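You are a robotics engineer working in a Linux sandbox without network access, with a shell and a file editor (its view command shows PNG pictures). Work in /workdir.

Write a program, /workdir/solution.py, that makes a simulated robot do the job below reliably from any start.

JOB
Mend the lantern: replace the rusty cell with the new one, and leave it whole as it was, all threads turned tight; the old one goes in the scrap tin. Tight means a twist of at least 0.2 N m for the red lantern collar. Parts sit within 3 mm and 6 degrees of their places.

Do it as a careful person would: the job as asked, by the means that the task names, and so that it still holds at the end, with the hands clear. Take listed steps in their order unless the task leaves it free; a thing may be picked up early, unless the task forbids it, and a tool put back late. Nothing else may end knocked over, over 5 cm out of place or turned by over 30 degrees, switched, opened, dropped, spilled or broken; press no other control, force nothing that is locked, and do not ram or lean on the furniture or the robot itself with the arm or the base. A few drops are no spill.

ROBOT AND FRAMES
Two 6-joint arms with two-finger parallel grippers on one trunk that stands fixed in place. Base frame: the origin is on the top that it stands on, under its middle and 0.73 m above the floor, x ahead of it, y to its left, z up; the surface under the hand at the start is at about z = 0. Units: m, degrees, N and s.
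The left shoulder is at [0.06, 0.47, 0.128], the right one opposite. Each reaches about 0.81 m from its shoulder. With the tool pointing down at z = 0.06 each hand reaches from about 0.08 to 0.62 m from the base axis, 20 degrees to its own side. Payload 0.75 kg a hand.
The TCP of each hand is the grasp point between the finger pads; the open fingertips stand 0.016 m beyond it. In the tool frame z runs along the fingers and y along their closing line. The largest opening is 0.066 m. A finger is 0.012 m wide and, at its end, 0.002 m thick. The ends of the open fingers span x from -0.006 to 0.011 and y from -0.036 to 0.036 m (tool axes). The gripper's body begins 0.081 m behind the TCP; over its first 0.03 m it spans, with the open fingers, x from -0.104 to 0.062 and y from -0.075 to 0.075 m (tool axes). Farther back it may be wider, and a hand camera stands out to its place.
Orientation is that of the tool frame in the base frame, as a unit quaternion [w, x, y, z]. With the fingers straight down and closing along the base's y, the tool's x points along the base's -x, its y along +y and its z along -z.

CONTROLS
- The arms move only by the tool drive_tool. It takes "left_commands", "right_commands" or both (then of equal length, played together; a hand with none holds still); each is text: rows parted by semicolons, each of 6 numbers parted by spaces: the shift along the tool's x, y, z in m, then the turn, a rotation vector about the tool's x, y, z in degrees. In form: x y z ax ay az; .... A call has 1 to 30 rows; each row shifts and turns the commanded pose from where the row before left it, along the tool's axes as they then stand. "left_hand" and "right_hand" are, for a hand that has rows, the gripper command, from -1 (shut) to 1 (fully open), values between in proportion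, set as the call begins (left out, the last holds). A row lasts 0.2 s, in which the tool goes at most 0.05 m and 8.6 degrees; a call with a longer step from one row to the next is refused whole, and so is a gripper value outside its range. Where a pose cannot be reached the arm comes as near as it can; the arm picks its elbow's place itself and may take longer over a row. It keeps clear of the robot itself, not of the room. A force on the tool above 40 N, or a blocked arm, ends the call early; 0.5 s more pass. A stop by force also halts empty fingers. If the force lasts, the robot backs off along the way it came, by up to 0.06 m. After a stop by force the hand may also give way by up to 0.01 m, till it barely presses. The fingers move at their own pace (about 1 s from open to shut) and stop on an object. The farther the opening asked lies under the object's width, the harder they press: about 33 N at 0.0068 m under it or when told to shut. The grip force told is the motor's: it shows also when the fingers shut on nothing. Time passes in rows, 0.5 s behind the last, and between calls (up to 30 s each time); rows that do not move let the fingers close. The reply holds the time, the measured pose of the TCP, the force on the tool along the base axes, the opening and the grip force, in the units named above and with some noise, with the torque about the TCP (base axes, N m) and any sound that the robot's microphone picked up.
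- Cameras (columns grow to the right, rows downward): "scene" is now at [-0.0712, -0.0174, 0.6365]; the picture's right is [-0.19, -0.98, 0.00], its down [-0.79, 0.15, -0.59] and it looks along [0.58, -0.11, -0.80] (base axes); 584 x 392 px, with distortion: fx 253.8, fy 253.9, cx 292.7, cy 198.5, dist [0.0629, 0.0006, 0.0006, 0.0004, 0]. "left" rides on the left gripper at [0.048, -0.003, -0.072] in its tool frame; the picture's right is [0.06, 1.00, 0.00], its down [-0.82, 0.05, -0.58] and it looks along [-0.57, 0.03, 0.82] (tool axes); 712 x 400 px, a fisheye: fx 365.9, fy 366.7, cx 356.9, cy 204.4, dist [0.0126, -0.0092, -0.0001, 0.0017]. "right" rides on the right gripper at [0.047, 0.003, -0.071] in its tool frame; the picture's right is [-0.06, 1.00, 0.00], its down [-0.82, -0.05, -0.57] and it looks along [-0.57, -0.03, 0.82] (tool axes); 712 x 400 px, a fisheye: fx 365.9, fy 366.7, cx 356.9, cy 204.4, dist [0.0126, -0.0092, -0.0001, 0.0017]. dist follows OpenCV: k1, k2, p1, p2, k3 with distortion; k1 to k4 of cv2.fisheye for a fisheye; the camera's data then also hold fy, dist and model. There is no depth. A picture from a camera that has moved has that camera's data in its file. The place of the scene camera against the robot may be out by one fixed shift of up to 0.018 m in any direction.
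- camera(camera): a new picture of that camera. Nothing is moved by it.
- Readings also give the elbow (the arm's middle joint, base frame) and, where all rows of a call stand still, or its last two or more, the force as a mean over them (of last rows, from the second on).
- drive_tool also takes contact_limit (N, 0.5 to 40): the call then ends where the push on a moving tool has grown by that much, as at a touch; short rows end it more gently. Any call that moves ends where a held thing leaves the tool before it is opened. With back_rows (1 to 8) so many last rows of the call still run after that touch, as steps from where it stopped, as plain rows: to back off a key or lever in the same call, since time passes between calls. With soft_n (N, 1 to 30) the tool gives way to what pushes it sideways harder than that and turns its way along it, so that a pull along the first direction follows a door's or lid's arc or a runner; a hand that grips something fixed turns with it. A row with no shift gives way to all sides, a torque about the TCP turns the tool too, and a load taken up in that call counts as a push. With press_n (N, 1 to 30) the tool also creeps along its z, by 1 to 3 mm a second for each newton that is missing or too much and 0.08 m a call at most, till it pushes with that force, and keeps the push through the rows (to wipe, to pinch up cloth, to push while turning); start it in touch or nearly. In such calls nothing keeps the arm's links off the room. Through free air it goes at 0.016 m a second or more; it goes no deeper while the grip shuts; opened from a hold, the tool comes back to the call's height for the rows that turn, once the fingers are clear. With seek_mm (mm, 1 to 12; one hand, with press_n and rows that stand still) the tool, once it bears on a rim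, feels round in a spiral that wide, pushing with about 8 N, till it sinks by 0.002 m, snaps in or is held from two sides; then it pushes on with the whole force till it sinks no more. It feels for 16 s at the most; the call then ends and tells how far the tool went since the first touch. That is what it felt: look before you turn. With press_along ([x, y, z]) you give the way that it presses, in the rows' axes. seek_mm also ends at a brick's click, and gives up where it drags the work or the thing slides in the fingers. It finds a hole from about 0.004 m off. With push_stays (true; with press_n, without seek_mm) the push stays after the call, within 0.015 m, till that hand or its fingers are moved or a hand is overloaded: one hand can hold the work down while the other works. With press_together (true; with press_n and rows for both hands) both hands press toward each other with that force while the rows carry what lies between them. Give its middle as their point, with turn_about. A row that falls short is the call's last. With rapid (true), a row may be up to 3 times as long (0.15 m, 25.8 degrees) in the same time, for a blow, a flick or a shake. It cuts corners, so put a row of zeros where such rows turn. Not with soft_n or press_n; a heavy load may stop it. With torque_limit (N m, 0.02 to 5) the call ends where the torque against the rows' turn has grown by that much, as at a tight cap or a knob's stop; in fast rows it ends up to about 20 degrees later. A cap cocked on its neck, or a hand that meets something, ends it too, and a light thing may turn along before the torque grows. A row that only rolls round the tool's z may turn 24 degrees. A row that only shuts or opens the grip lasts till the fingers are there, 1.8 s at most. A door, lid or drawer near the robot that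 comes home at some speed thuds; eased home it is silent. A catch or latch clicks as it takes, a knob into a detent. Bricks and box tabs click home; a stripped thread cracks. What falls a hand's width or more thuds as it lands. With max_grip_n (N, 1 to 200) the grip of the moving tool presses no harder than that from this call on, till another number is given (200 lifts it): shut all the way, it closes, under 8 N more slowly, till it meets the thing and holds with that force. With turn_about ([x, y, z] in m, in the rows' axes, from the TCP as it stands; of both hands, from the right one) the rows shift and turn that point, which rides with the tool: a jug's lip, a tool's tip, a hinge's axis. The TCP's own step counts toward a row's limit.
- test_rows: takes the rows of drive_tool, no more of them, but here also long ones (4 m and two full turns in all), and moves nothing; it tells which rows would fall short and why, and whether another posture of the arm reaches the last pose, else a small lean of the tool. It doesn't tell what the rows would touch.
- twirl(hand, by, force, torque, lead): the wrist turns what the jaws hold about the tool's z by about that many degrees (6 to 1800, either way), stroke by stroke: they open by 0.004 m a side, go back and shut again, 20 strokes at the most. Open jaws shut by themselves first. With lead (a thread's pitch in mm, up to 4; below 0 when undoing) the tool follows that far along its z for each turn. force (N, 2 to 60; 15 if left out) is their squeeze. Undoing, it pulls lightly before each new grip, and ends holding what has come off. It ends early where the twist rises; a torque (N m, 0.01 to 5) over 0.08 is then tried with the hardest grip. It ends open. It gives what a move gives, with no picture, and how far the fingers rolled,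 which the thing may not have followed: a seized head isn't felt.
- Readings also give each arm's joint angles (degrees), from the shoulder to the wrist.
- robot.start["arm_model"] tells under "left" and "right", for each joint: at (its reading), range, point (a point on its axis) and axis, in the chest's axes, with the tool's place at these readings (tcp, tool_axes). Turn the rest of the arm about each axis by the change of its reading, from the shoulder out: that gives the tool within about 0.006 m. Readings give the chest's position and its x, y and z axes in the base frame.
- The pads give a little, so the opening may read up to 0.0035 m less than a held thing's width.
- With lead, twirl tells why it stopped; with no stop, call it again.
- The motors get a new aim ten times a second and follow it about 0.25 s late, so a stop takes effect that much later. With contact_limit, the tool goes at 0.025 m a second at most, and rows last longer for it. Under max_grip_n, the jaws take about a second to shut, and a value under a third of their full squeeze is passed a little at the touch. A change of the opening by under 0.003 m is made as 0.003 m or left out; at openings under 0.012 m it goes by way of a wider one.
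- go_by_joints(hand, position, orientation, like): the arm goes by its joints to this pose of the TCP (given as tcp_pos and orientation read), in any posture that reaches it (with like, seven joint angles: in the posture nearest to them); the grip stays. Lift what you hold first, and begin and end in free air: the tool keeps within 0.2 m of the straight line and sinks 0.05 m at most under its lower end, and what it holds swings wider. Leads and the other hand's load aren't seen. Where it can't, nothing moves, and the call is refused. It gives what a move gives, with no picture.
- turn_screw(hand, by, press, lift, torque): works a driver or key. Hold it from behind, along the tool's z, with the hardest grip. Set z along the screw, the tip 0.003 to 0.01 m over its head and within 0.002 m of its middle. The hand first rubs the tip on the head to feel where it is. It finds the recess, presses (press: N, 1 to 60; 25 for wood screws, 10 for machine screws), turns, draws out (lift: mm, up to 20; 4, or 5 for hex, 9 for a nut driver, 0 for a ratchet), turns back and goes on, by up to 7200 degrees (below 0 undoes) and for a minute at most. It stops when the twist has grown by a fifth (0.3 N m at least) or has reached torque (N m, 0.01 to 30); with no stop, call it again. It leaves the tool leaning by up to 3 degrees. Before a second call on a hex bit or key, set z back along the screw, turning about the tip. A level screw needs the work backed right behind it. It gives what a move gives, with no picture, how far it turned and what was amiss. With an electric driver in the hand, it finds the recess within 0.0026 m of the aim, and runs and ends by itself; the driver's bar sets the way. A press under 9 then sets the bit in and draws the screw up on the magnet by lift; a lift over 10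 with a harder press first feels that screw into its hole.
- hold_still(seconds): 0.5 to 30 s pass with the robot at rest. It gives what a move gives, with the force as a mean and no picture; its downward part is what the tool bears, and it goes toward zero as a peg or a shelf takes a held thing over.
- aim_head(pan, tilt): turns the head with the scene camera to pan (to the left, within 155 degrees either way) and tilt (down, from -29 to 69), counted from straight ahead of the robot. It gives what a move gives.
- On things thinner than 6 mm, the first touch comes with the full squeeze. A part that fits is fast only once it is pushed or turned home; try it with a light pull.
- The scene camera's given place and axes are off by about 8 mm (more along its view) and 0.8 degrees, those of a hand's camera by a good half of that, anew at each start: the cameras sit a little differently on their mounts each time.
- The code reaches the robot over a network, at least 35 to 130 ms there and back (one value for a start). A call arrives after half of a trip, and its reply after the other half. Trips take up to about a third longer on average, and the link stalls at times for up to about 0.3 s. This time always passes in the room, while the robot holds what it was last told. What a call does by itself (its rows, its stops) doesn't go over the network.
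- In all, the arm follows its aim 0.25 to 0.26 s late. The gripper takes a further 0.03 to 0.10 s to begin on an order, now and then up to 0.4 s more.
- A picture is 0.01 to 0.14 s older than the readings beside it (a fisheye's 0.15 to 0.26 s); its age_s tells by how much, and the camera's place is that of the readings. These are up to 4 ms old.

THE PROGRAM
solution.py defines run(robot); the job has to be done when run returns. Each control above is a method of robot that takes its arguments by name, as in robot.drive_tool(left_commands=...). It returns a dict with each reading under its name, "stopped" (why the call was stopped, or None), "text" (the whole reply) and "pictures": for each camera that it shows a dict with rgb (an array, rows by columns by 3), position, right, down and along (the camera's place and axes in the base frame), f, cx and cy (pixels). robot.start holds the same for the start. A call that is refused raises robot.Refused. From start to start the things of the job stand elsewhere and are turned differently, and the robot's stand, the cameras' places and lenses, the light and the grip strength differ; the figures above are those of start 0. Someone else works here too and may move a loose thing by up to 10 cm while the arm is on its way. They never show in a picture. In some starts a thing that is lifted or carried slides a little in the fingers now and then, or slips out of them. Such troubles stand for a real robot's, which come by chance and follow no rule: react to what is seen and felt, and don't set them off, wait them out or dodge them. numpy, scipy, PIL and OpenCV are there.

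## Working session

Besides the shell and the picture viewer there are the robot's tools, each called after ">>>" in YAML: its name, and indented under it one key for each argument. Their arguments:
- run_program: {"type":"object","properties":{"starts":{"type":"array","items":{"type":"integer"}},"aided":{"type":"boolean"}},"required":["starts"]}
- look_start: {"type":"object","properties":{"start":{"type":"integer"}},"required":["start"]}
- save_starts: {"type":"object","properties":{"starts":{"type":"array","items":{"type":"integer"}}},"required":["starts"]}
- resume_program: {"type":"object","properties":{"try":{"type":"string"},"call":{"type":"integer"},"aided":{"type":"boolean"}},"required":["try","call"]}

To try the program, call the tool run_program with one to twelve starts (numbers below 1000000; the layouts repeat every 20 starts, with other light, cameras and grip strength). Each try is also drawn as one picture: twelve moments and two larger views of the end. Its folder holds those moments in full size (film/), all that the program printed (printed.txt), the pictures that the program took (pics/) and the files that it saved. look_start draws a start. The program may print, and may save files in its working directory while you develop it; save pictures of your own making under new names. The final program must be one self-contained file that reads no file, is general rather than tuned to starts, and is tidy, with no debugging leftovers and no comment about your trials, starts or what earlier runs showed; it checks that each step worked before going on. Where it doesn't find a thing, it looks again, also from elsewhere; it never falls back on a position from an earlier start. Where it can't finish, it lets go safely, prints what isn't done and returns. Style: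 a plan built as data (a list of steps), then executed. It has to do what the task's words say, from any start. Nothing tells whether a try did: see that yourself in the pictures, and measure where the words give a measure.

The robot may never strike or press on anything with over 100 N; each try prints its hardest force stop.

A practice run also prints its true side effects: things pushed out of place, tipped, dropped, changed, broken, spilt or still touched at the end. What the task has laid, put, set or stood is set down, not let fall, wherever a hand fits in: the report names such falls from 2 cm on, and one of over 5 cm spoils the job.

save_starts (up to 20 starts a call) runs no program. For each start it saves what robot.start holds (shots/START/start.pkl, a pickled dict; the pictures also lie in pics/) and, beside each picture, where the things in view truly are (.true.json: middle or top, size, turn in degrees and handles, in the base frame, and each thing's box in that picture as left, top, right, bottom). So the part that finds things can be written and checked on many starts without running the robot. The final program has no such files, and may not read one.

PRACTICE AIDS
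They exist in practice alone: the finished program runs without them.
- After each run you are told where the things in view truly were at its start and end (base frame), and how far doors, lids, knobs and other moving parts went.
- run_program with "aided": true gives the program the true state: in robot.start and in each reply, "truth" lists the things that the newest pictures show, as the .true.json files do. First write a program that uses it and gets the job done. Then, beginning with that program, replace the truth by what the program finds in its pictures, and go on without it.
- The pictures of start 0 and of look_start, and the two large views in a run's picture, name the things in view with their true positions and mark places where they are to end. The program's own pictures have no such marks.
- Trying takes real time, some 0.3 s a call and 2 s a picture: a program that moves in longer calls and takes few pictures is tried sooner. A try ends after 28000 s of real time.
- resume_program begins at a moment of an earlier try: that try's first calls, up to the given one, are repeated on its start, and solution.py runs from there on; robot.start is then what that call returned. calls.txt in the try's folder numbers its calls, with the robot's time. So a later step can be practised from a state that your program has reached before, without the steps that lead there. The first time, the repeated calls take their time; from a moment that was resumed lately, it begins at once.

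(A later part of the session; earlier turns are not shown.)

```bash
cd /workdir; mkdir -p dev; cat > dev/tab.py <<'E'
import json,pickle,numpy as np,cv2
for s in range(20):
    d=pickle.load(open(f'shots/{s}/start.pkl','rb'))
    seen={}
    for c in ['scene','left','right']:
        for t in json.load(open(f'shots/{s}/pics/000_{c}.true.json'))['things']:
            if 'centre' in t: seen[t['name']]=t
    print('---',s,d['left_tcp_pos'],d['right_tcp_pos'],d['head pan, tilt'],d['pictures']['scene']['position'], d['arm_model']['left']['point'][1], d['chest position'])
    for n,t in seen.items(): print('   ',n,t['centre'],t['size'],t['yaw'],t['foot_top_z'])
ims=[pickle.load(open(f'shots/{s}/start.pkl','rb'))['pictures']['scene']['rgb'] for s in range(20)]
for k in range(2):
    rows=[np.hstack(ims[k*9+i*3:k*9+i*3+3]) for i in range(3)]
    cv2.imwrite(f'dev/scene{k}.png',np.vstack(rows)[...,::-1])
E
python3 dev/tab.py
```

```text
--- 0 [0.3077, 0.2836, 0.3305] [0.2892, -0.002, 0.2298] [-11.1, 53.6] [-0.0712 -0.0174  0.6365] [0.06, 0.47, 0.0] [0.0001, 0.0, 0.128]
    cell [0.319, 0.05, 0.035] [0.032, 0.032, 0.07] 66.0 [0.0, 0.07]
    white light head [0.33, 0.16, 0.085] [0.049, 0.049, 0.058] -90.0 [0.056, 0.114]
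    silver reflector [0.33, 0.16, 0.09] [0.038, 0.038, 0.016] -90.0 [0.082, 0.098]
    clear lantern globe [0.33, 0.16, 0.092] [0.049, 0.049, 0.065] -90.0 [0.059, 0.124]
    red lantern collar [0.33, 0.16, 0.059] [0.058, 0.058, 0.042] -90.0 [0.038, 0.08]
    scrap tin [0.349, -0.082, 0.02] [0.11, 0.085, 0.04] -166.0 [0.0, 0.04]
    red lantern foot [0.329, 0.16, 0.028] [0.092, 0.094, 0.056] -90.0 [0.0, 0.056]
    leaflet [0.554, 0.165, 0.133] [0.42, 0.193, 0.265] -88.0 [0.0, 0.265]
    porcelain fuse cover [0.38, -0.36, 0.016] [0.036, 0.076, 0.031] -86.0 [0.0, 0.031]
    red cartridge fuse [0.275, -0.368, 0.011] [0.021, 0.058, 0.021] -86.0 [0.0, 0.021]
--- 1 [0.3024, 0.1817, 0.2768] [0.3345, -0.1098, 0.2284] [6.6, 50.2] [-0.0655  0.0109  0.6421] [0.06, 0.47, 0.0] [0.0001, -0.0001, 0.128]
    cell [0.332, -0.04, 0.035] [0.032, 0.032, 0.07] 100.0 [0.0, 0.07]
    white light head [0.33, 0.11, 0.085] [0.049, 0.049, 0.058] -90.0 [0.056, 0.114]
    silver reflector [0.33, 0.11, 0.09] [0.038, 0.038, 0.016] -90.0 [0.082, 0.098]
    clear lantern globe [0.33, 0.11, 0.092] [0.049, 0.049, 0.065] -90.0 [0.059, 0.124]
    red lantern collar [0.33, 0.11, 0.059] [0.058, 0.058, 0.042] -90.0 [0.038, 0.08]
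    scrap tin [0.265, -0.185, 0.02] [0.11, 0.085, 0.04] -78.0 [0.0, 0.04]
    red lantern foot [0.329, 0.11, 0.028] [0.092, 0.094, 0.056] -90.0 [0.0, 0.056]
    leaflet [0.59, 0.196, 0.133] [0.42, 0.193, 0.265] -74.0 [0.0, 0.265]
    porcelain fuse cover [0.38, -0.48, 0.016] [0.036, 0.076, 0.031] -88.0 [0.0, 0.031]
    red cartridge fuse [0.275, -0.418, 0.011] [0.021, 0.058, 0.021] -86.0 [0.0, 0.021]
    brown switch dome [0.49, -0.385, 0.013] [0.057, 0.057, 0.025] -90.0 [0.0, 0.025]
    blue cartridge fuse [0.275, -0.484, 0.011] [0.021, 0.058, 0.021] -87.0 [0.0, 0.021]
--- 2 [0.308, 0.2833, 0.3092] [0.2895, 0.0012, 0.2225] [-6.8, 63.0] [-0.0846 -0.009   0.6227] [0.06, 0.47, 0.0] [0.0, 0.0, 0.128]
    cell [0.247, 0.079, 0.035] [0.032, 0.032, 0.07] 69.0 [0.0, 0.07]
    white light head [0.28, 0.16, 0.085] [0.049, 0.049, 0.058] -90.0 [0.056, 0.114]
    silver reflector [0.28, 0.16, 0.09] [0.038, 0.038, 0.016] -90.0 [0.082, 0.098]
    clear lantern globe [0.28, 0.16, 0.092] [0.049, 0.049, 0.065] -90.0 [0.059, 0.124]
    red lantern collar [0.28, 0.16, 0.059] [0.058, 0.058, 0.042] -90.0 [0.038, 0.08]
    scrap tin [0.302, -0.131, 0.02] [0.11, 0.085, 0.04] -88.0 [0.0, 0.04]
    red lantern foot [0.279, 0.16, 0.028] [0.092, 0.094, 0.056] -90.0 [0.0, 0.056]
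    leaflet [0.581, 0.147, 0.133] [0.42, 0.193, 0.265] -99.0 [0.0, 0.265]
    porcelain fuse cover [0.33, -0.36, 0.016] [0.036, 0.076, 0.031] -86.0 [0.0, 0.031]
    brown switch dome [0.44, -0.335, 0.013] [0.057, 0.057, 0.025] -90.0 [0.0, 0.025]
    red cartridge fuse [0.225, -0.368, 0.011] [0.021, 0.058, 0.021] -86.0 [0.0, 0.021]
--- 3 [0.3803, 0.3295, 0.2297] [0.2893, 0.0002, 0.2281] [-1.9, 62.3] [-0.0829 -0.0027  0.6237] [0.06, 0.47, 0.0] [0.0, 0.0001, 0.128]
    cell [0.201, -0.004, 0.035] [0.032, 0.032, 0.07] 87.0 [0.0, 0.07]
    white light head [0.33, 0.16, 0.085] [0.049, 0.049, 0.058] -90.0 [0.056, 0.114]
    silver reflector [0.33, 0.16, 0.09] [0.038, 0.038, 0.016] -90.0 [0.082, 0.098]
    clear lantern globe [0.33, 0.16, 0.092] [0.049, 0.049, 0.065] -90.0 [0.059, 0.124]
    red lantern collar [0.33, 0.16, 0.059] [0.058, 0.058, 0.042] -90.0 [0.038, 0.08]
    scrap tin [0.348, -0.005, 0.02] [0.11, 0.085, 0.04] -96.0 [0.0, 0.04]
    leaflet [0.562, 0.239, 0.133] [0.42, 0.193, 0.265] -79.0 [0.0, 0.265]
    red lantern foot [0.329, 0.16, 0.028] [0.092, 0.094, 0.056] -90.0 [0.0, 0.056]
    porcelain fuse cover [0.38, -0.36, 0.016] [0.036, 0.076, 0.031] -86.0 [0.0, 0.031]
    red cartridge fuse [0.275, -0.368, 0.011] [0.021, 0.058, 0.021] -86.0 [0.0, 0.021]
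    brown switch dome [0.49, -0.335, 0.013] [0.057, 0.057, 0.025] -90.0 [0.0, 0.025]
--- 4 [0.4003, 0.2911, 0.2292] [0.3483, -0.0577, 0.2274] [22.9, 57.7] [-0.0823  0.0329  0.6302] [0.06, 0.47, 0.0] [0.0, 0.0, 0.1279]
    cell [0.233, -0.017, 0.035] [0.032, 0.032, 0.07] 73.0 [0.0, 0.07]
    white light head [0.33, 0.11, 0.085] [0.049, 0.049, 0.058] -90.0 [0.056, 0.114]
    silver reflector [0.33, 0.11, 0.09] [0.038, 0.038, 0.016] -90.0 [0.082, 0.098]
    clear lantern globe [0.33, 0.11, 0.092] [0.049, 0.049, 0.065] -90.0 [0.059, 0.124]
    red lantern collar [0.33, 0.11, 0.059] [0.058, 0.058, 0.042] -90.0 [0.038, 0.08]
    scrap tin [0.381, -0.082, 0.02] [0.11, 0.085, 0.04] -75.0 [0.0, 0.04]
    leaflet [0.605, 0.216, 0.133] [0.42, 0.193, 0.265] -100.0 [0.0, 0.265]
    red lantern foot [0.329, 0.11, 0.028] [0.092, 0.094, 0.056] -90.0 [0.0, 0.056]
    porcelain fuse cover [0.38, -0.41, 0.016] [0.036, 0.076, 0.031] -86.0 [0.0, 0.031]
    brown switch dome [0.49, -0.385, 0.013] [0.057, 0.057, 0.025] -90.0 [0.0, 0.025]
    red cartridge fuse [0.275, -0.418, 0.011] [0.021, 0.058, 0.021] -86.0 [0.0, 0.021]
--- 5 [0.2925, 0.299, 0.3416] [0.3952, -0.4695, 0.2029] [22.3, 67.6] [-0.0968  0.0258  0.617 ] [0.06, 0.47, 0.0] [-0.0001, 0.0001, 0.1279]
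    cell [0.387, 0.027, 0.035] [0.032, 0.032, 0.07] -180.0 [0.0, 0.07]
    white light head [0.33, 0.16, 0.085] [0.049, 0.049, 0.058] -90.0 [0.056, 0.114]
    silver reflector [0.33, 0.16, 0.09] [0.038, 0.038, 0.016] -90.0 [0.082, 0.098]
    clear lantern globe [0.33, 0.16, 0.092] [0.049, 0.049, 0.065] -90.0 [0.059, 0.124]
    red lantern collar [0.33, 0.16, 0.059] [0.058, 0.058, 0.042] -90.0 [0.038, 0.08]
    porcelain fuse cover [0.38, -0.36, 0.016] [0.036, 0.076, 0.031] -86.0 [0.0, 0.031]
    porcelain tumbler switch [0.49, -0.42, 0.02] [0.042, 0.042, 0.04] -90.0 [0.0, 0.04]
    yellow cartridge fuse [0.275, -0.5, 0.011] [0.021, 0.058, 0.021] -95.0 [0.0, 0.021]
    blue cartridge fuse [0.275, -0.434, 0.011] [0.021, 0.058, 0.021] -87.0 [0.0, 0.021]
    red cartridge fuse [0.275, -0.368, 0.011] [0.021, 0.058, 0.021] -86.0 [0.0, 0.021]
    brown switch dome [0.49, -0.335, 0.013] [0.057, 0.057, 0.025] -90.0 [0.0, 0.025]
    red lantern foot [0.329, 0.16, 0.028] [0.092, 0.094, 0.056] -90.0 [0.0, 0.056]
--- 6 [0.3726, 0.2865, 0.2296] [0.3489, -0.0556, 0.2278] [25.3, 61.4] [-0.0889  0.0336  0.625 ] [0.06, 0.47, 0.0] [0.0002, -0.0001, 0.1279]
    cell [0.366, -0.09, 0.035] [0.032, 0.032, 0.07] 52.0 [0.0, 0.07]
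    white light head [0.28, 0.11, 0.085] [0.049, 0.049, 0.058] -90.0 [0.056, 0.114]
    silver reflector [0.28, 0.11, 0.09] [0.038, 0.038, 0.016] -90.0 [0.082, 0.098]
    clear lantern globe [0.28, 0.11, 0.092] [0.049, 0.049, 0.065] -90.0 [0.059, 0.124]
    red lantern collar [0.28, 0.11, 0.059] [0.058, 0.058, 0.042] -90.0 [0.038, 0.08]
    leaflet [0.547, 0.201, 0.133] [0.42, 0.193, 0.265] -94.0 [0.0, 0.265]
    red lantern foot [0.279, 0.11, 0.028] [0.092, 0.094, 0.056] -90.0 [0.0, 0.056]
    scrap tin [0.162, -0.064, 0.02] [0.11, 0.085, 0.04] 26.0 [0.0, 0.04]
    brown switch dome [0.44, -0.385, 0.013] [0.057, 0.057, 0.025] -90.0 [0.0, 0.025]
    porcelain fuse cover [0.33, -0.41, 0.016] [0.036, 0.076, 0.031] -86.0 [0.0, 0.031]
    red cartridge fuse [0.225, -0.418, 0.011] [0.021, 0.058, 0.021] -86.0 [0.0, 0.021]
--- 7 [0.3192, 0.1499, 0.2288] [0.277, -0.08, 0.2695] [4.8, 53.0] [-0.0691  0.0076  0.6374] [0.06, 0.47, 0.0] [0.0002, -0.0, 0.1281]
    cell [0.356, -0.037, 0.035] [0.032, 0.032, 0.07] -126.0 [0.0, 0.07]
    white light head [0.28, 0.06, 0.085] [0.049, 0.049, 0.058] -90.0 [0.056, 0.114]
    silver reflector [0.28, 0.06, 0.09] [0.038, 0.038, 0.016] -90.0 [0.082, 0.098]
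    clear lantern globe [0.28, 0.06, 0.092] [0.049, 0.049, 0.065] -90.0 [0.059, 0.124]
    red lantern collar [0.28, 0.06, 0.059] [0.058, 0.058, 0.042] -90.0 [0.038, 0.08]
    red lantern foot [0.279, 0.06, 0.028] [0.092, 0.094, 0.056] -90.0 [0.0, 0.056]
    scrap tin [0.264, -0.196, 0.02] [0.11, 0.085, 0.04] -122.0 [0.0, 0.04]
    leaflet [0.588, 0.105, 0.133] [0.42, 0.193, 0.265] -95.0 [0.0, 0.265]
--- 8 [0.3392, 0.0956, 0.2628] [0.3221, -0.1426, 0.2773] [-16.0, 57.4] [-0.0784 -0.0234  0.6307] [0.06, 0.47, 0.0] [0.0002, -0.0, 0.1278]
    cell [0.246, -0.037, 0.035] [0.032, 0.032, 0.07] 122.0 [0.0, 0.07]
    white light head [0.33, 0.01, 0.085] [0.049, 0.049, 0.058] -90.0 [0.056, 0.114]
    silver reflector [0.33, 0.01, 0.09] [0.038, 0.038, 0.016] -90.0 [0.082, 0.098]
    clear lantern globe [0.33, 0.01, 0.092] [0.049, 0.049, 0.065] -90.0 [0.059, 0.124]
    red lantern collar [0.33, 0.01, 0.059] [0.058, 0.058, 0.042] -90.0 [0.038, 0.08]
    red lantern foot [0.329, 0.01, 0.028] [0.092, 0.094, 0.056] -90.0 [0.0, 0.056]
    scrap tin [0.292, -0.229, 0.02] [0.11, 0.085, 0.04] -176.0 [0.0, 0.04]
    leaflet [0.59, -0.006, 0.133] [0.42, 0.193, 0.265] -70.0 [0.0, 0.265]
--- 9 [0.3018, 0.2908, 0.3417] [0.289, -0.0021, 0.2279] [10.5, 49.1] [-0.0652  0.0176  0.6438] [0.06, 0.47, 0.0] [0.0001, -0.0001, 0.1279]
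    cell [0.367, 0.014, 0.035] [0.032, 0.032, 0.07] -47.0 [0.0, 0.07]
    white light head [0.33, 0.16, 0.085] [0.049, 0.049, 0.058] -90.0 [0.056, 0.114]
    silver reflector [0.33, 0.16, 0.09] [0.038, 0.038, 0.016] -90.0 [0.082, 0.098]
    clear lantern globe [0.33, 0.16, 0.092] [0.049, 0.049, 0.065] -90.0 [0.059, 0.124]
    red lantern collar [0.33, 0.16, 0.059] [0.058, 0.058, 0.042] -90.0 [0.038, 0.08]
    scrap tin [0.265, -0.137, 0.02] [0.11, 0.085, 0.04] -82.0 [0.0, 0.04]
    red lantern foot [0.329, 0.16, 0.028] [0.092, 0.094, 0.056] -90.0 [0.0, 0.056]
    leaflet [0.564, 0.222, 0.133] [0.42, 0.193, 0.265] -84.0 [0.0, 0.265]
    porcelain fuse cover [0.38, -0.36, 0.016] [0.036, 0.076, 0.031] -86.0 [0.0, 0.031]
    red cartridge fuse [0.275, -0.368, 0.011] [0.021, 0.058, 0.021] -86.0 [0.0, 0.021]
    brown switch dome [0.49, -0.335, 0.013] [0.057, 0.057, 0.025] -90.0 [0.0, 0.025]
--- 10 [0.2955, 0.3333, 0.3307] [0.3955, -0.469, 0.2033] [13.3, 61.8] [-0.084   0.0179  0.6244] [0.06, 0.47, 0.0] [-0.0002, -0.0, 0.1279]
    cell [0.324, 0.018, 0.035] [0.032, 0.032, 0.07] 131.0 [0.0, 0.07]
    white light head [0.28, 0.16, 0.085] [0.049, 0.049, 0.058] -90.0 [0.056, 0.114]
    silver reflector [0.28, 0.16, 0.09] [0.038, 0.038, 0.016] -90.0 [0.082, 0.098]
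    clear lantern globe [0.28, 0.16, 0.092] [0.049, 0.049, 0.065] -90.0 [0.059, 0.124]
    red lantern collar [0.28, 0.16, 0.059] [0.058, 0.058, 0.042] -90.0 [0.038, 0.08]
    porcelain fuse cover [0.33, -0.36, 0.016] [0.036, 0.076, 0.031] -86.0 [0.0, 0.031]
    porcelain tumbler switch [0.44, -0.42, 0.02] [0.042, 0.042, 0.04] -90.0 [0.0, 0.04]
    brown switch dome [0.44, -0.335, 0.013] [0.057, 0.057, 0.025] -90.0 [0.0, 0.025]
    yellow cartridge fuse [0.225, -0.5, 0.011] [0.021, 0.058, 0.021] -95.0 [0.0, 0.021]
    blue cartridge fuse [0.225, -0.434, 0.011] [0.021, 0.058, 0.021] -87.0 [0.0, 0.021]
    red cartridge fuse [0.225, -0.368, 0.011] [0.021, 0.058, 0.021] -86.0 [0.0, 0.021]
    red lantern foot [0.279, 0.16, 0.028] [0.092, 0.094, 0.056] -90.0 [0.0, 0.056]
--- 11 [0.3284, 0.1287, 0.2288] [0.327, -0.1322, 0.2286] [-16.7, 66.2] [-0.0923 -0.0203  0.6186] [0.06, 0.47, 0.0] [-0.0001, 0.0001, 0.128]
    cell [0.209, -0.103, 0.035] [0.032, 0.032, 0.07] -154.0 [0.0, 0.07]
    white light head [0.33, 0.06, 0.085] [0.049, 0.049, 0.058] -90.0 [0.056, 0.114]
    silver reflector [0.33, 0.06, 0.09] [0.038, 0.038, 0.016] -90.0 [0.082, 0.098]
    clear lantern globe [0.33, 0.06, 0.092] [0.049, 0.049, 0.065] -90.0 [0.059, 0.124]
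    red lantern collar [0.33, 0.06, 0.059] [0.058, 0.058, 0.042] -90.0 [0.038, 0.08]
    red lantern foot [0.329, 0.06, 0.028] [0.092, 0.094, 0.056] -90.0 [0.0, 0.056]
    scrap tin [0.316, -0.158, 0.02] [0.11, 0.085, 0.04] 120.0 [0.0, 0.04]
    leaflet [0.573, 0.103, 0.133] [0.42, 0.193, 0.265] -90.0 [0.0, 0.265]
    porcelain fuse cover [0.38, -0.46, 0.016] [0.036, 0.076, 0.031] -86.0 [0.0, 0.031]
    red cartridge fuse [0.275, -0.468, 0.011] [0.021, 0.058, 0.021] -86.0 [0.0, 0.021]
    brown switch dome [0.49, -0.435, 0.013] [0.057, 0.057, 0.025] -90.0 [0.0, 0.025]
--- 12 [0.3149, 0.1592, 0.229] [0.3249, -0.1367, 0.2289] [9.3, 54.2] [-0.0715  0.0144  0.6356] [0.06, 0.47, 0.0] [-0.0, -0.0001, 0.1282]
    cell [0.236, -0.071, 0.035] [0.032, 0.032, 0.07] 162.0 [0.0, 0.07]
    white light head [0.33, 0.06, 0.085] [0.049, 0.049, 0.058] -90.0 [0.056, 0.114]
    silver reflector [0.33, 0.06, 0.09] [0.038, 0.038, 0.016] -90.0 [0.082, 0.098]
    clear lantern globe [0.33, 0.06, 0.092] [0.049, 0.049, 0.065] -90.0 [0.059, 0.124]
    red lantern collar [0.33, 0.06, 0.059] [0.058, 0.058, 0.042] -90.0 [0.038, 0.08]
    scrap tin [0.362, -0.115, 0.02] [0.11, 0.085, 0.04] -90.0 [0.0, 0.04]
    red lantern foot [0.329, 0.06, 0.028] [0.092, 0.094, 0.056] -90.0 [0.0, 0.056]
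    leaflet [0.547, -0.022, 0.133] [0.42, 0.193, 0.265] -91.0 [0.0, 0.265]
    porcelain fuse cover [0.38, -0.53, 0.016] [0.036, 0.076, 0.031] -88.0 [0.0, 0.031]
    red cartridge fuse [0.275, -0.468, 0.011] [0.021, 0.058, 0.021] -86.0 [0.0, 0.021]
    brown switch dome [0.49, -0.435, 0.013] [0.057, 0.057, 0.025] -90.0 [0.0, 0.025]
--- 13 [0.2996, 0.1869, 0.2584] [0.3363, -0.1075, 0.229] [0.6, 58.1] [-0.0762  0.0009  0.6297] [0.06, 0.47, 0.0] [0.0001, 0.0001, 0.1282]
    cell [0.392, -0.039, 0.035] [0.032, 0.032, 0.07] -100.0 [0.0, 0.07]
    white light head [0.33, 0.11, 0.085] [0.049, 0.049, 0.058] -90.0 [0.056, 0.114]
    silver reflector [0.33, 0.11, 0.09] [0.038, 0.038, 0.016] -90.0 [0.082, 0.098]
    clear lantern globe [0.33, 0.11, 0.092] [0.049, 0.049, 0.065] -90.0 [0.059, 0.124]
    red lantern collar [0.33, 0.11, 0.059] [0.058, 0.058, 0.042] -90.0 [0.038, 0.08]
    scrap tin [0.275, -0.177, 0.02] [0.11, 0.085, 0.04] -119.0 [0.0, 0.04]
    red lantern foot [0.329, 0.11, 0.028] [0.092, 0.094, 0.056] -90.0 [0.0, 0.056]
    leaflet [0.606, 0.059, 0.133] [0.42, 0.193, 0.265] -72.0 [0.0, 0.265]
    porcelain fuse cover [0.38, -0.48, 0.016] [0.036, 0.076, 0.031] -88.0 [0.0, 0.031]
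    brown switch dome [0.49, -0.385, 0.013] [0.057, 0.057, 0.025] -90.0 [0.0, 0.025]
    red cartridge fuse [0.275, -0.418, 0.011] [0.021, 0.058, 0.021] -86.0 [0.0, 0.021]
    blue cartridge fuse [0.275, -0.484, 0.011] [0.021, 0.058, 0.021] -87.0 [0.0, 0.021]
--- 14 [0.344, 0.2367, 0.2295] [0.346, -0.0697, 0.2276] [-6.6, 47.1] [-0.0617 -0.0113  0.6472] [0.06, 0.47, 0.0] [0.0001, -0.0002, 0.1281]
    cell [0.326, 0.192, 0.035] [0.032, 0.032, 0.07] -70.0 [0.0, 0.07]
    white light head [0.33, 0.11, 0.085] [0.049, 0.049, 0.058] -90.0 [0.056, 0.114]
    silver reflector [0.33, 0.11, 0.09] [0.038, 0.038, 0.016] -90.0 [0.082, 0.098]
    clear lantern globe [0.33, 0.11, 0.092] [0.049, 0.049, 0.065] -90.0 [0.059, 0.124]
    red lantern collar [0.33, 0.11, 0.059] [0.058, 0.058, 0.042] -90.0 [0.038, 0.08]
    scrap tin [0.329, -0.083, 0.02] [0.11, 0.085, 0.04] -109.0 [0.0, 0.04]
    red lantern foot [0.329, 0.11, 0.028] [0.092, 0.094, 0.056] -90.0 [0.0, 0.056]
    leaflet [0.665, 0.14, 0.133] [0.42, 0.193, 0.265] -91.0 [0.0, 0.265]
    porcelain fuse cover [0.38, -0.41, 0.016] [0.036, 0.076, 0.031] -86.0 [0.0, 0.031]
    brown switch dome [0.49, -0.385, 0.013] [0.057, 0.057, 0.025] -90.0 [0.0, 0.025]
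    red cartridge fuse [0.275, -0.418, 0.011] [0.021, 0.058, 0.021] -86.0 [0.0, 0.021]
--- 15 [0.3533, 0.2975, 0.2584] [0.2888, 0.0007, 0.2299] [0.4, 54.9] [-0.0714  0.0007  0.6345] [0.06, 0.47, 0.0] [-0.0001, -0.0, 0.1278]
    cell [0.196, -0.024, 0.035] [0.032, 0.032, 0.07] -151.0 [0.0, 0.07]
    white light head [0.33, 0.16, 0.085] [0.049, 0.049, 0.058] -90.0 [0.056, 0.114]
    silver reflector [0.33, 0.16, 0.09] [0.038, 0.038, 0.016] -90.0 [0.082, 0.098]
    clear lantern globe [0.33, 0.16, 0.092] [0.049, 0.049, 0.065] -90.0 [0.059, 0.124]
    red lantern collar [0.33, 0.16, 0.059] [0.058, 0.058, 0.042] -90.0 [0.038, 0.08]
    scrap tin [0.427, -0.037, 0.02] [0.11, 0.085, 0.04] -35.0 [0.0, 0.04]
    red lantern foot [0.329, 0.16, 0.028] [0.092, 0.094, 0.056] -90.0 [0.0, 0.056]
    leaflet [0.642, 0.235, 0.133] [0.42, 0.193, 0.265] -87.0 [0.0, 0.265]
    porcelain fuse cover [0.38, -0.36, 0.016] [0.036, 0.076, 0.031] -86.0 [0.0, 0.031]
    red cartridge fuse [0.275, -0.368, 0.011] [0.021, 0.058, 0.021] -86.0 [0.0, 0.021]
--- 16 [0.3405, 0.0911, 0.2284] [0.2962, -0.191, 0.2684] [2.1, 56.2] [-0.0734  0.0031  0.6324] [0.06, 0.47, 0.0] [-0.0, -0.0001, 0.1281]
    cell [0.297, -0.149, 0.035] [0.032, 0.032, 0.07] 158.0 [0.0, 0.07]
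    white light head [0.33, 0.01, 0.085] [0.049, 0.049, 0.058] -90.0 [0.056, 0.114]
    silver reflector [0.33, 0.01, 0.09] [0.038, 0.038, 0.016] -90.0 [0.082, 0.098]
    clear lantern globe [0.33, 0.01, 0.092] [0.049, 0.049, 0.065] -90.0 [0.059, 0.124]
    red lantern collar [0.33, 0.01, 0.059] [0.058, 0.058, 0.042] -90.0 [0.038, 0.08]
    red lantern foot [0.329, 0.01, 0.028] [0.092, 0.094, 0.056] -90.0 [0.0, 0.056]
    scrap tin [0.408, -0.215, 0.02] [0.11, 0.085, 0.04] -105.0 [0.0, 0.04]
    leaflet [0.586, 0.118, 0.133] [0.42, 0.193, 0.265] -79.0 [0.0, 0.265]
    porcelain fuse cover [0.38, -0.51, 0.016] [0.036, 0.076, 0.031] -86.0 [0.0, 0.031]
    red cartridge fuse [0.275, -0.518, 0.011] [0.021, 0.058, 0.021] -86.0 [0.0, 0.021]
    brown switch dome [0.49, -0.485, 0.013] [0.057, 0.057, 0.025] -90.0 [0.0, 0.025]
--- 17 [0.2859, 0.2085, 0.3121] [0.3473, -0.063, 0.2278] [-4.1, 54.5] [-0.071  -0.0064  0.6351] [0.06, 0.47, 0.0] [0.0, 0.0002, 0.128]
    cell [0.179, -0.092, 0.035] [0.032, 0.032, 0.07] 55.0 [0.0, 0.07]
    white light head [0.28, 0.11, 0.085] [0.049, 0.049, 0.058] -90.0 [0.056, 0.114]
    silver reflector [0.28, 0.11, 0.09] [0.038, 0.038, 0.016] -90.0 [0.082, 0.098]
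    clear lantern globe [0.28, 0.11, 0.092] [0.049, 0.049, 0.065] -90.0 [0.059, 0.124]
    red lantern collar [0.28, 0.11, 0.059] [0.058, 0.058, 0.042] -90.0 [0.038, 0.08]
    scrap tin [0.292, -0.155, 0.02] [0.11, 0.085, 0.04] -76.0 [0.0, 0.04]
    leaflet [0.538, 0.016, 0.133] [0.42, 0.193, 0.265] -102.0 [0.0, 0.265]
    red lantern foot [0.279, 0.11, 0.028] [0.092, 0.094, 0.056] -90.0 [0.0, 0.056]
    brown switch dome [0.44, -0.385, 0.013] [0.057, 0.057, 0.025] -90.0 [0.0, 0.025]
    porcelain fuse cover [0.33, -0.41, 0.016] [0.036, 0.076, 0.031] -86.0 [0.0, 0.031]
    red cartridge fuse [0.225, -0.418, 0.011] [0.021, 0.058, 0.021] -86.0 [0.0, 0.021]
--- 18 [0.3224, 0.1422, 0.2288] [0.3324, -0.1175, 0.26] [-4.0, 56.0] [-0.0733 -0.006   0.6327] [0.06, 0.47, 0.0] [0.0, 0.0, 0.1279]
    cell [0.153, 0.052, 0.035] [0.032, 0.032, 0.07] 136.0 [0.0, 0.07]
    white light head [0.33, 0.06, 0.085] [0.049, 0.049, 0.058] -90.0 [0.056, 0.114]
    silver reflector [0.33, 0.06, 0.09] [0.038, 0.038, 0.016] -90.0 [0.082, 0.098]
    clear lantern globe [0.33, 0.06, 0.092] [0.049, 0.049, 0.065] -90.0 [0.059, 0.124]
    red lantern collar [0.33, 0.06, 0.059] [0.058, 0.058, 0.042] -90.0 [0.038, 0.08]
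    red lantern foot [0.329, 0.06, 0.028] [0.092, 0.094, 0.056] -90.0 [0.0, 0.056]
    scrap tin [0.426, -0.133, 0.02] [0.11, 0.085, 0.04] 70.0 [0.0, 0.04]
    leaflet [0.64, 0.0, 0.133] [0.42, 0.193, 0.265] -89.0 [0.0, 0.265]
    porcelain fuse cover [0.38, -0.46, 0.016] [0.036, 0.076, 0.031] -86.0 [0.0, 0.031]
    brown switch dome [0.49, -0.435, 0.013] [0.057, 0.057, 0.025] -90.0 [0.0, 0.025]
    red cartridge fuse [0.275, -0.468, 0.011] [0.021, 0.058, 0.021] -86.0 [0.0, 0.021]
--- 19 [0.4071, 0.3695, 0.2683] [0.3959, -0.469, 0.2037] [13.5, 53.3] [-0.0717  0.0213  0.6369] [0.06, 0.47, 0.0] [0.0001, 0.0001, 0.1281]
    cell [0.226, -0.023, 0.035] [0.032, 0.032, 0.07] 54.0 [0.0, 0.07]
    white light head [0.33, 0.16, 0.085] [0.049, 0.049, 0.058] -90.0 [0.056, 0.114]
    silver reflector [0.33, 0.16, 0.09] [0.038, 0.038, 0.016] -90.0 [0.082, 0.098]
    clear lantern globe [0.33, 0.16, 0.092] [0.049, 0.049, 0.065] -90.0 [0.059, 0.124]
    red lantern collar [0.33, 0.16, 0.059] [0.058, 0.058, 0.042] -90.0 [0.038, 0.08]
    porcelain fuse cover [0.38, -0.36, 0.016] [0.036, 0.076, 0.031] -86.0 [0.0, 0.031]
    porcelain tumbler switch [0.49, -0.42, 0.02] [0.042, 0.042, 0.04] -90.0 [0.0, 0.04]
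    yellow cartridge fuse [0.275, -0.5, 0.011] [0.021, 0.058, 0.021] -95.0 [0.0, 0.021]
    blue cartridge fuse [0.275, -0.434, 0.011] [0.021, 0.058, 0.021] -87.0 [0.0, 0.021]
    red cartridge fuse [0.275, -0.368, 0.011] [0.021, 0.058, 0.021] -86.0 [0.0, 0.021]
    brown switch dome [0.49, -0.335, 0.013] [0.057, 0.057, 0.025] -90.0 [0.0, 0.025]
    leaflet [0.551, 0.192, 0.133] [0.42, 0.193, 0.265] -93.0 [0.0, 0.265]
```

View /workdir/dev/scene0.png

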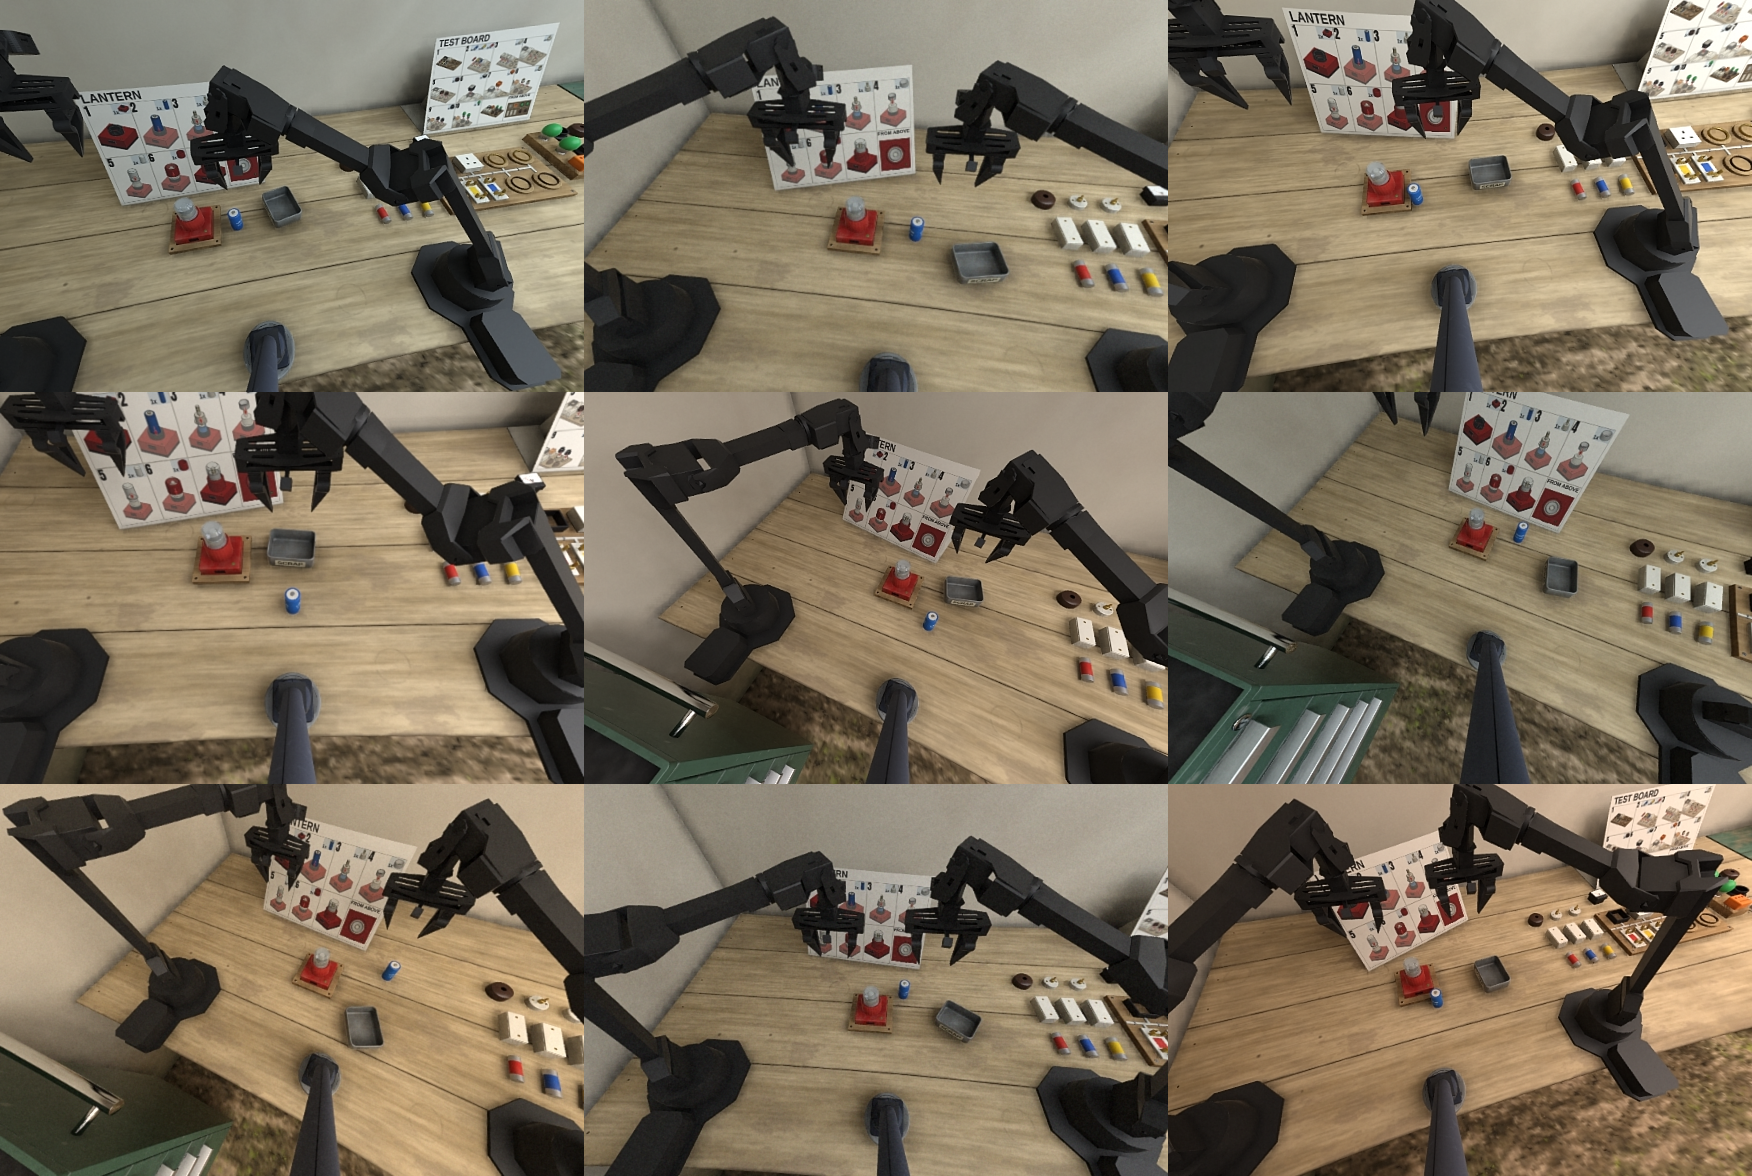

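```bash
cd /workdir; cat > dev/lib0.py <<'E'
import numpy as np, cv2, pickle
from scipy.spatial.transform import Rotation as Rot
np.set_printoptions(precision=4, suppress=True, linewidth=200)
def qR(q): return Rot.from_quat([q[1],q[2],q[3],q[0]]).as_matrix()
def Rq(R):
    q=Rot.from_matrix(R).as_quat(); return [float(q[3]),float(q[0]),float(q[1]),float(q[2])]
DOWN=np.diag([-1.,1,-1])
def rz(a): return Rot.from_euler('z',a,degrees=True).as_matrix()
def ry(a): return Rot.from_euler('y',a,degrees=True).as_matrix()
def rx(a): return Rot.from_euler('x',a,degrees=True).as_matrix()
class Bot:
    def __init__(s,robot):
        s.r=robot; s.last=robot.start; s.log=[]; s.n=0
    def pose(s,h): return np.array(s.last[h+'_tcp_pos']),qR(s.last[h+'_orientation'])
    def call(s,name,**k):
        r=getattr(s.r,name)(**k); s.n+=1
        s.last={**s.last,**r}; s.log.append((name,k,r)); return r
    def rows(s,p0,R0,p1,R1,step=0.03,ang=8.0):
        rv=Rot.from_matrix(R0.T@R1).as_rotvec()
        n=int(max(1,np.ceil(np.linalg.norm(p1-p0)/step),np.ceil(np.degrees(np.linalg.norm(rv))/ang)))
        out=[];R=R0
        for i in range(n):
            out.append(np.r_[R.T@(p1-p0)/n,np.degrees(rv)/n]); R=R@Rot.from_rotvec(rv/n).as_matrix()
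        return out
    def drive(s,h,rows,grip=None,**k):
        if grip is not None: k[h+'_hand']=grip
        k[h+'_commands']=';'.join(' '.join('%.5f'%v for v in r) for r in rows)
        return s.call('drive_tool',**k)
    def goto(s,h,p,R,step=0.03,**k):
        p0,R0=s.pose(h)
        rows=s.rows(p0,R0,np.array(p,float),R,step)
        for i in range(0,len(rows),30): r=s.drive(h,rows[i:i+30],**k)
        s.show(h,p,R); return r
    def show(s,h,p=None,R=None):
        p1,R1=s.pose(h); r=s.last
        e='' if p is None else 'err %s %s'%((p1-p)*1000,np.degrees(Rot.from_matrix(R1@R.T).as_rotvec()).round(1))
        print(s.n,h,'t',r['clock'],p1,e,'F',r[h+'_force'],'M',r[h+'_moment'],'w',r[h+'_gripper_width'],r[h+'_gripper_force'],'stop',r['stopped'],list(r['pictures']))
    def cam(s,c): return s.call('camera',camera=c)['pictures'][c]
    def dump(s): pickle.dump((s.r.start,s.log),open('log.pkl','wb'))
E
cat > dev/e1.py <<'E'
def run(robot):
    b=Bot(robot)
    try:
        r=b.goto('right',[0.3,-0.25,0.25],DOWN); print(r['text'])
        for i in range(3): b.drive('right',[np.zeros(6)]); b.show('right')
        for i in range(5): b.drive('right',[[0.002,0,0,0,0,0]]); b.show('right')
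        for y in (0.28,0.165,0.05):
            for (x,z,t) in ((0.44,0.2,-45),(0.42,0.16,-20)):
                b.goto('left',[x,y,z],ry(t)@DOWN); r=b.call('camera',camera='left')
        print(r['text'])
        b.goto('left',[0.33,0.16,0.2],DOWN); b.cam('left')
        b.goto('left',[0.33,0.16,0.16],DOWN); b.cam('left')
        b.goto('left',[0.30,0.16,0.16],DOWN); b.cam('left')
        b.goto('left',[0.25,0.16,0.16],DOWN); b.cam('left')
        b.goto('left',[0.25,0.16,0.10],DOWN); b.cam('left')
        b.goto('left',[0.25,0.16,0.07],ry(-30)@DOWN); b.cam('left')
        b.goto('left',[0.25,0.16,0.2],DOWN)
        b.goto('left',[0.33,0.16,0.17],ry(30)@DOWN); b.cam('left')
    finally: b.dump()
E
cat dev/lib0.py dev/e1.py > solution.py
```

```text
(no output)
```

>>> run_program:
  starts: [0]
  aided: true

```text
start 0: the program ran to its end; ended at 28 s after 36 calls; force stops 0; side effects: none; picture: runs/002_start0/film.png
truly, at the start (base frame, m): cell middle [0.319, 0.05, 0.035], turned 66.0 degrees; white light head middle [0.33, 0.16, 0.085], turned -90.0 degrees; silver reflector middle [0.33, 0.16, 0.09], turned -90.0 degrees; clear lantern globe middle [0.33, 0.16, 0.092], turned -90.0 degrees; red lantern collar middle [0.33, 0.16, 0.059], turned -90.0 degrees; scrap tin top [0.349, -0.082, 0.004], turned -166.0 degrees; scrap tin middle [0.349, -0.082, 0.02], turned -166.0 degrees; red lantern foot middle [0.329, 0.16, 0.028], turned -90.0 degrees; leaflet middle [0.554, 0.165, 0.133], turned -88.0 degrees; porcelain fuse cover middle [0.38, -0.36, 0.016], turned -86.0 degrees; red cartridge fuse middle [0.275, -0.368, 0.011], turned -86.0 degrees
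truly, at the end (base frame, m): cell middle [0.319, 0.05, 0.035], turned 66.0 degrees; white light head middle [0.33, 0.16, 0.085], turned -90.0 degrees; silver reflector middle [0.33, 0.16, 0.09], turned -90.0 degrees; clear lantern globe middle [0.33, 0.16, 0.092], turned -90.0 degrees; red lantern collar middle [0.33, 0.16, 0.059], turned -90.0 degrees; scrap tin top [0.349, -0.082, 0.004], turned -166.0 degrees; red lantern foot middle [0.329, 0.16, 0.028], turned -90.0 degrees; leaflet middle [0.554, 0.165, 0.133], turned -88.0 degrees; red cartridge fuse middle [0.275, -0.368, 0.011], turned -86.0 degrees; porcelain fuse cover middle [0.38, -0.36, 0.016], turned -86.0 degrees; scrap tin middle [0.349, -0.082, 0.02], turned -166.0 degrees; blue cartridge fuse middle [0.275, -0.434, 0.011], turned -87.0 degrees; porcelain fuse cover middle [0.38, -0.43, 0.016], turned -88.0 degrees; brown switch dome middle [0.49, -0.335, 0.013], turned -90.0 degrees; yellow cartridge fuse middle [0.275, -0.5, 0.011], turned -95.0 degrees; porcelain fuse cover middle [0.38, -0.5, 0.016], turned -93.0 degrees
-0.2515  0.247 ]  F [2.8, 3.1, 1.5] M [-0.05, 0.11, 0.03] w 0.066 0.0 stop None []
6 right t 6.1 [ 0.2969 -0.2514  0.2483]  F [3.5, 2.8, 1.1] M [0.0, -0.07, 0.01] w 0.066 0.1 stop None []
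7 right t 6.9 [ 0.2961 -0.2513  0.2483]  F [4.1, 2.9, 1.2] M [0.06, -0.09, 0.01] w 0.066 0.0 stop None []
8 right t 7.6 [ 0.2934 -0.2516  0.2489]  F [3.3, 3.2, 1.9] M [0.02, -0.09, 0.03] w 0.066 0.0 stop None []
9 right t 8.4 [ 0.2917 -0.2513  0.2483]  F [3.9, 3.1, 1.4] M [-0.02, -0.03, 0.01] w 0.066 0.0 stop None []
10 left t 10.3 [0.4395 0.2811 0.2039] err [-0.5  1.1  3.9] [-0.2  0.3  0.3] F [0.4, -0.7, 2.9] M [0.03, 0.05, 0.05] w 0.066 0.0 stop None []
12 left t 11.7 [0.4182 0.2804 0.1556] err [-1.8  0.4 -4.4] [ 0.5 -0.4 -0.3] F [-3.6, 2.4, -1.5] M [-0.03, -0.1, -0.03] w 0.066 0.1 stop None []
14 left t 13.3 [0.4398 0.1676 0.1988] err [-0.2  2.6 -1.2] [ 0.   0.7 -0.1] F [-2.9, 2.5, -0.8] M [0.06, 0.06, 0.06] w 0.066 0.1 stop None []
16 left t 14.7 [0.4219 0.1624 0.1616] err [ 1.9 -2.6  1.6] [-0.1 -0.9 -0. ] F [-3.3, 4.1, -2.0] M [-0.08, -0.12, -0.05] w 0.066 0.1 stop None []
18 left t 16.3 [0.4393 0.0492 0.1971] err [-0.7 -0.8 -2.9] [0.3 0.8 0.1] F [-1.6, 6.6, -2.3] M [-0.09, 0.02, -0.08] w 0.066 0.1 stop None []
20 left t 17.7 [0.4225 0.0508 0.1627] err [2.5 0.8 2.7] [-0.1 -0.9 -0.1] F [-4.2, 7.0, -2.2] M [-0.06, -0.06, -0.02] w 0.066 0.0 stop None []
taken
22 left t 19.3 [0.3341 0.1569 0.1955] err [ 4.1 -3.1 -4.5] [0.2 0.3 0.3] F [4.2, -4.9, 0.9] M [-0.11, -0.1, 0.01] w 0.066 0.1 stop None []
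24 left t 20.3 [0.3283 0.1619 0.1591] err [-1.7  1.9 -0.9] [ 0.2  0.7 -0.1] F [3.7, -4.8, 0.2] M [0.09, 0.02, -0.03] w 0.066 0.0 stop None []
26 left t 21.1 [0.3001 0.1583 0.1602] err [ 0.1 -1.7  0.2] [ 0.1  0.1 -0.3] F [4.0, -4.7, 0.5] M [0.05, 0.1, 0.0] w 0.066 0.1 stop None []
28 left t 22.2 [0.2477 0.1617 0.1607] err [-2.3  1.7  0.7] [-0.3 -0.7  0.3] F [2.6, -3.4, 0.9] M [0.07, 0.08, -0.01] w 0.066 0.0 stop None []
30 left t 23.4 [0.2497 0.1585 0.1079] err [-0.3 -1.5  7.9] [-0.7 -0.7 -0.1] F [-0.4, -0.9, 2.0] M [0.12, 0.08, 0.01] w 0.066 0.1 stop None []
32 left t 24.8 [0.2521 0.16   0.0696] err [ 2.1  0.  -0.4] [-0.3  0.6  0.3] F [0.1, -0.5, 2.1] M [0.13, 0.04, 0.1] w 0.066 0.1 stop None []
34 left t 26.4 [0.247  0.1621 0.1916] err [-3.   2.1 -8.4] [ 0.9 -0.5 -0.3] F [-1.5, 2.0, -2.5] M [-0.04, -0.1, -0.03] w 0.066 0.0 stop None []
35 left t 27.9 [0.3314 0.157  0.1738] err [ 1.4 -3.   3.8] [-0.2  0.1  0.3] F [-5.3, 4.3, -0.7] M [-0.06, -0.11, 0.08] w 0.066 0.0 stop None []
```

```bash
cd /workdir; ls -R runs/002_start0; head -30 runs/002_start0/printed.txt | cut -c1-400; cat runs/002_start0/calls.txt | head
```

```text
runs/002_start0:
calls.txt
film
film.png
log.pkl
pics
printed.txt
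solution.py

runs/002_start0/film:
00_0s.png
01_0s.png
02_5s.png
03_5s.png
04_12s.png
05_12s.png
06_18s.png
07_18s.png
08_23s.png
09_23s.png
10_28s.png
11_28s.png

runs/002_start0/pics:
000_left.json
000_left.png
000_right.json
000_right.png
000_scene.json
000_scene.png
012_left.json
012_left.png
015_left.json
015_left.png
017_left.json
017_left.png
019_left.json
019_left.png
021_left.json
021_left.png
024_left.json
024_left.png
026_left.json
026_left.png
028_left.json
028_left.png
030_left.json
030_left.png
032_left.json
032_left.png
035_left.json
035_left.png
037_left.json
037_left.png
040_left.json
040_left.png
1 right t 2.4 [ 0.2997 -0.25    0.2469] err [-0.3  0.  -3.1] [ 0.1  0.2 -0.1] F [3.7, 3.3, 1.1] M [-0.08, 0.02, -0.04] w 0.066 0.1 stop None []
clock: 2.4
left_tcp_pos: [0.3078, 0.2834, 0.3305]
left_orientation: [-0.004, 0.001, 1.0, 0.003]
left_force: [1.1, -0.9, 0.6]
left_moment: [0.05, 0.09, -0.03]
left_gripper_width: 0.066
left_gripper_force: 0.0
left_joint angles: [37.0, -5.7, 0.0, 76.7, 0.0, 109.8, 36.9]
left_elbow: [0.083, 0.4519, 0.4319]
right_tcp_pos: [0.2997, -0.25, 0.2469]
right_orientation: [-0.002, 0.001, 1.0, 0.001]
right_force: [3.7, 3.3, 1.1]
right_moment: [-0.08, 0.02, -0.04]
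right_gripper_width: 0.066
right_gripper_force: 0.1
right_joint angles: [42.4, -6.3, 0.0, 93.6, 0.2, 92.9, 42.4]
right_elbow: [0.0789, -0.452, 0.433]
right joints allow a turn about the tool's z of: [130.0, -210.0]
chest position: [0.0001, 0.0, 0.128]
chest axes: [[1.0, 0.0, 0.0], [0.0, 1.0, 0.0], [0.0, 0.0, 1.0]]
head pan, tilt: [-11.1, 53.6]
2 right t 3.1 [ 0.2996 -0.2502  0.2468]  F [3.2, 2.6, 2.2] M [-0.06, 0.03, -0.02] w 0.066 0.1 stop None []
3 right t 3.9 [ 0.2995 -0.2503  0.2467]  F [3.2, 2.9, 1.6] M [-0.04, 0.06, -0.03] w 0.066 0.1 stop None []
4 right t 4.6 [ 0.2995 -0.2503  0.2467]  F [2.8, 2.5, 1.8] M [-0.03, 0.03, -0.02] w 0.066 0.1 stop None []
5 right t 5.4 [ 0.2982 -0.2515  0.247 ]  F [2.8, 3.1, 1.5] M [-0.05, 0.11, 0.03] w 0.066 0.0 stop None []
6 right t 6.1 [ 0.2969 -0.2514  0.2483]  F [3.5, 2.8, 1.1] M [0.0, -0.07, 0.01] w 0.066 0.1 stop None []
7 right t 6.9 [ 0.2961 -0.2513  0.2483]  F [4.1, 2.9, 1.2] M [0.06, -0.09, 0.01] w 0.066 0.0 stop None []
8 right t 7.6 [ 0.2934 -0.2516  0.2489]  F [3.3, 3.2, 1.9] M [0.02, -0.09, 0.03] w 0.066 0.0 stop None []
9 right t 8.4 [ 0.2917 -0.2513  0.2483]  F [3.9, 3.1, 1.4] M [-0.02, -0.03, 0.01] w 0.066 0.0 stop None []
1 2.4 s drive_tool
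2 3.1 s drive_tool
3 3.9 s drive_tool
4 4.6 s drive_tool
5 5.4 s drive_tool
6 6.1 s drive_tool
7 6.9 s drive_tool
8 7.6 s drive_tool
9 8.4 s drive_tool
10 10.3 s drive_tool
```

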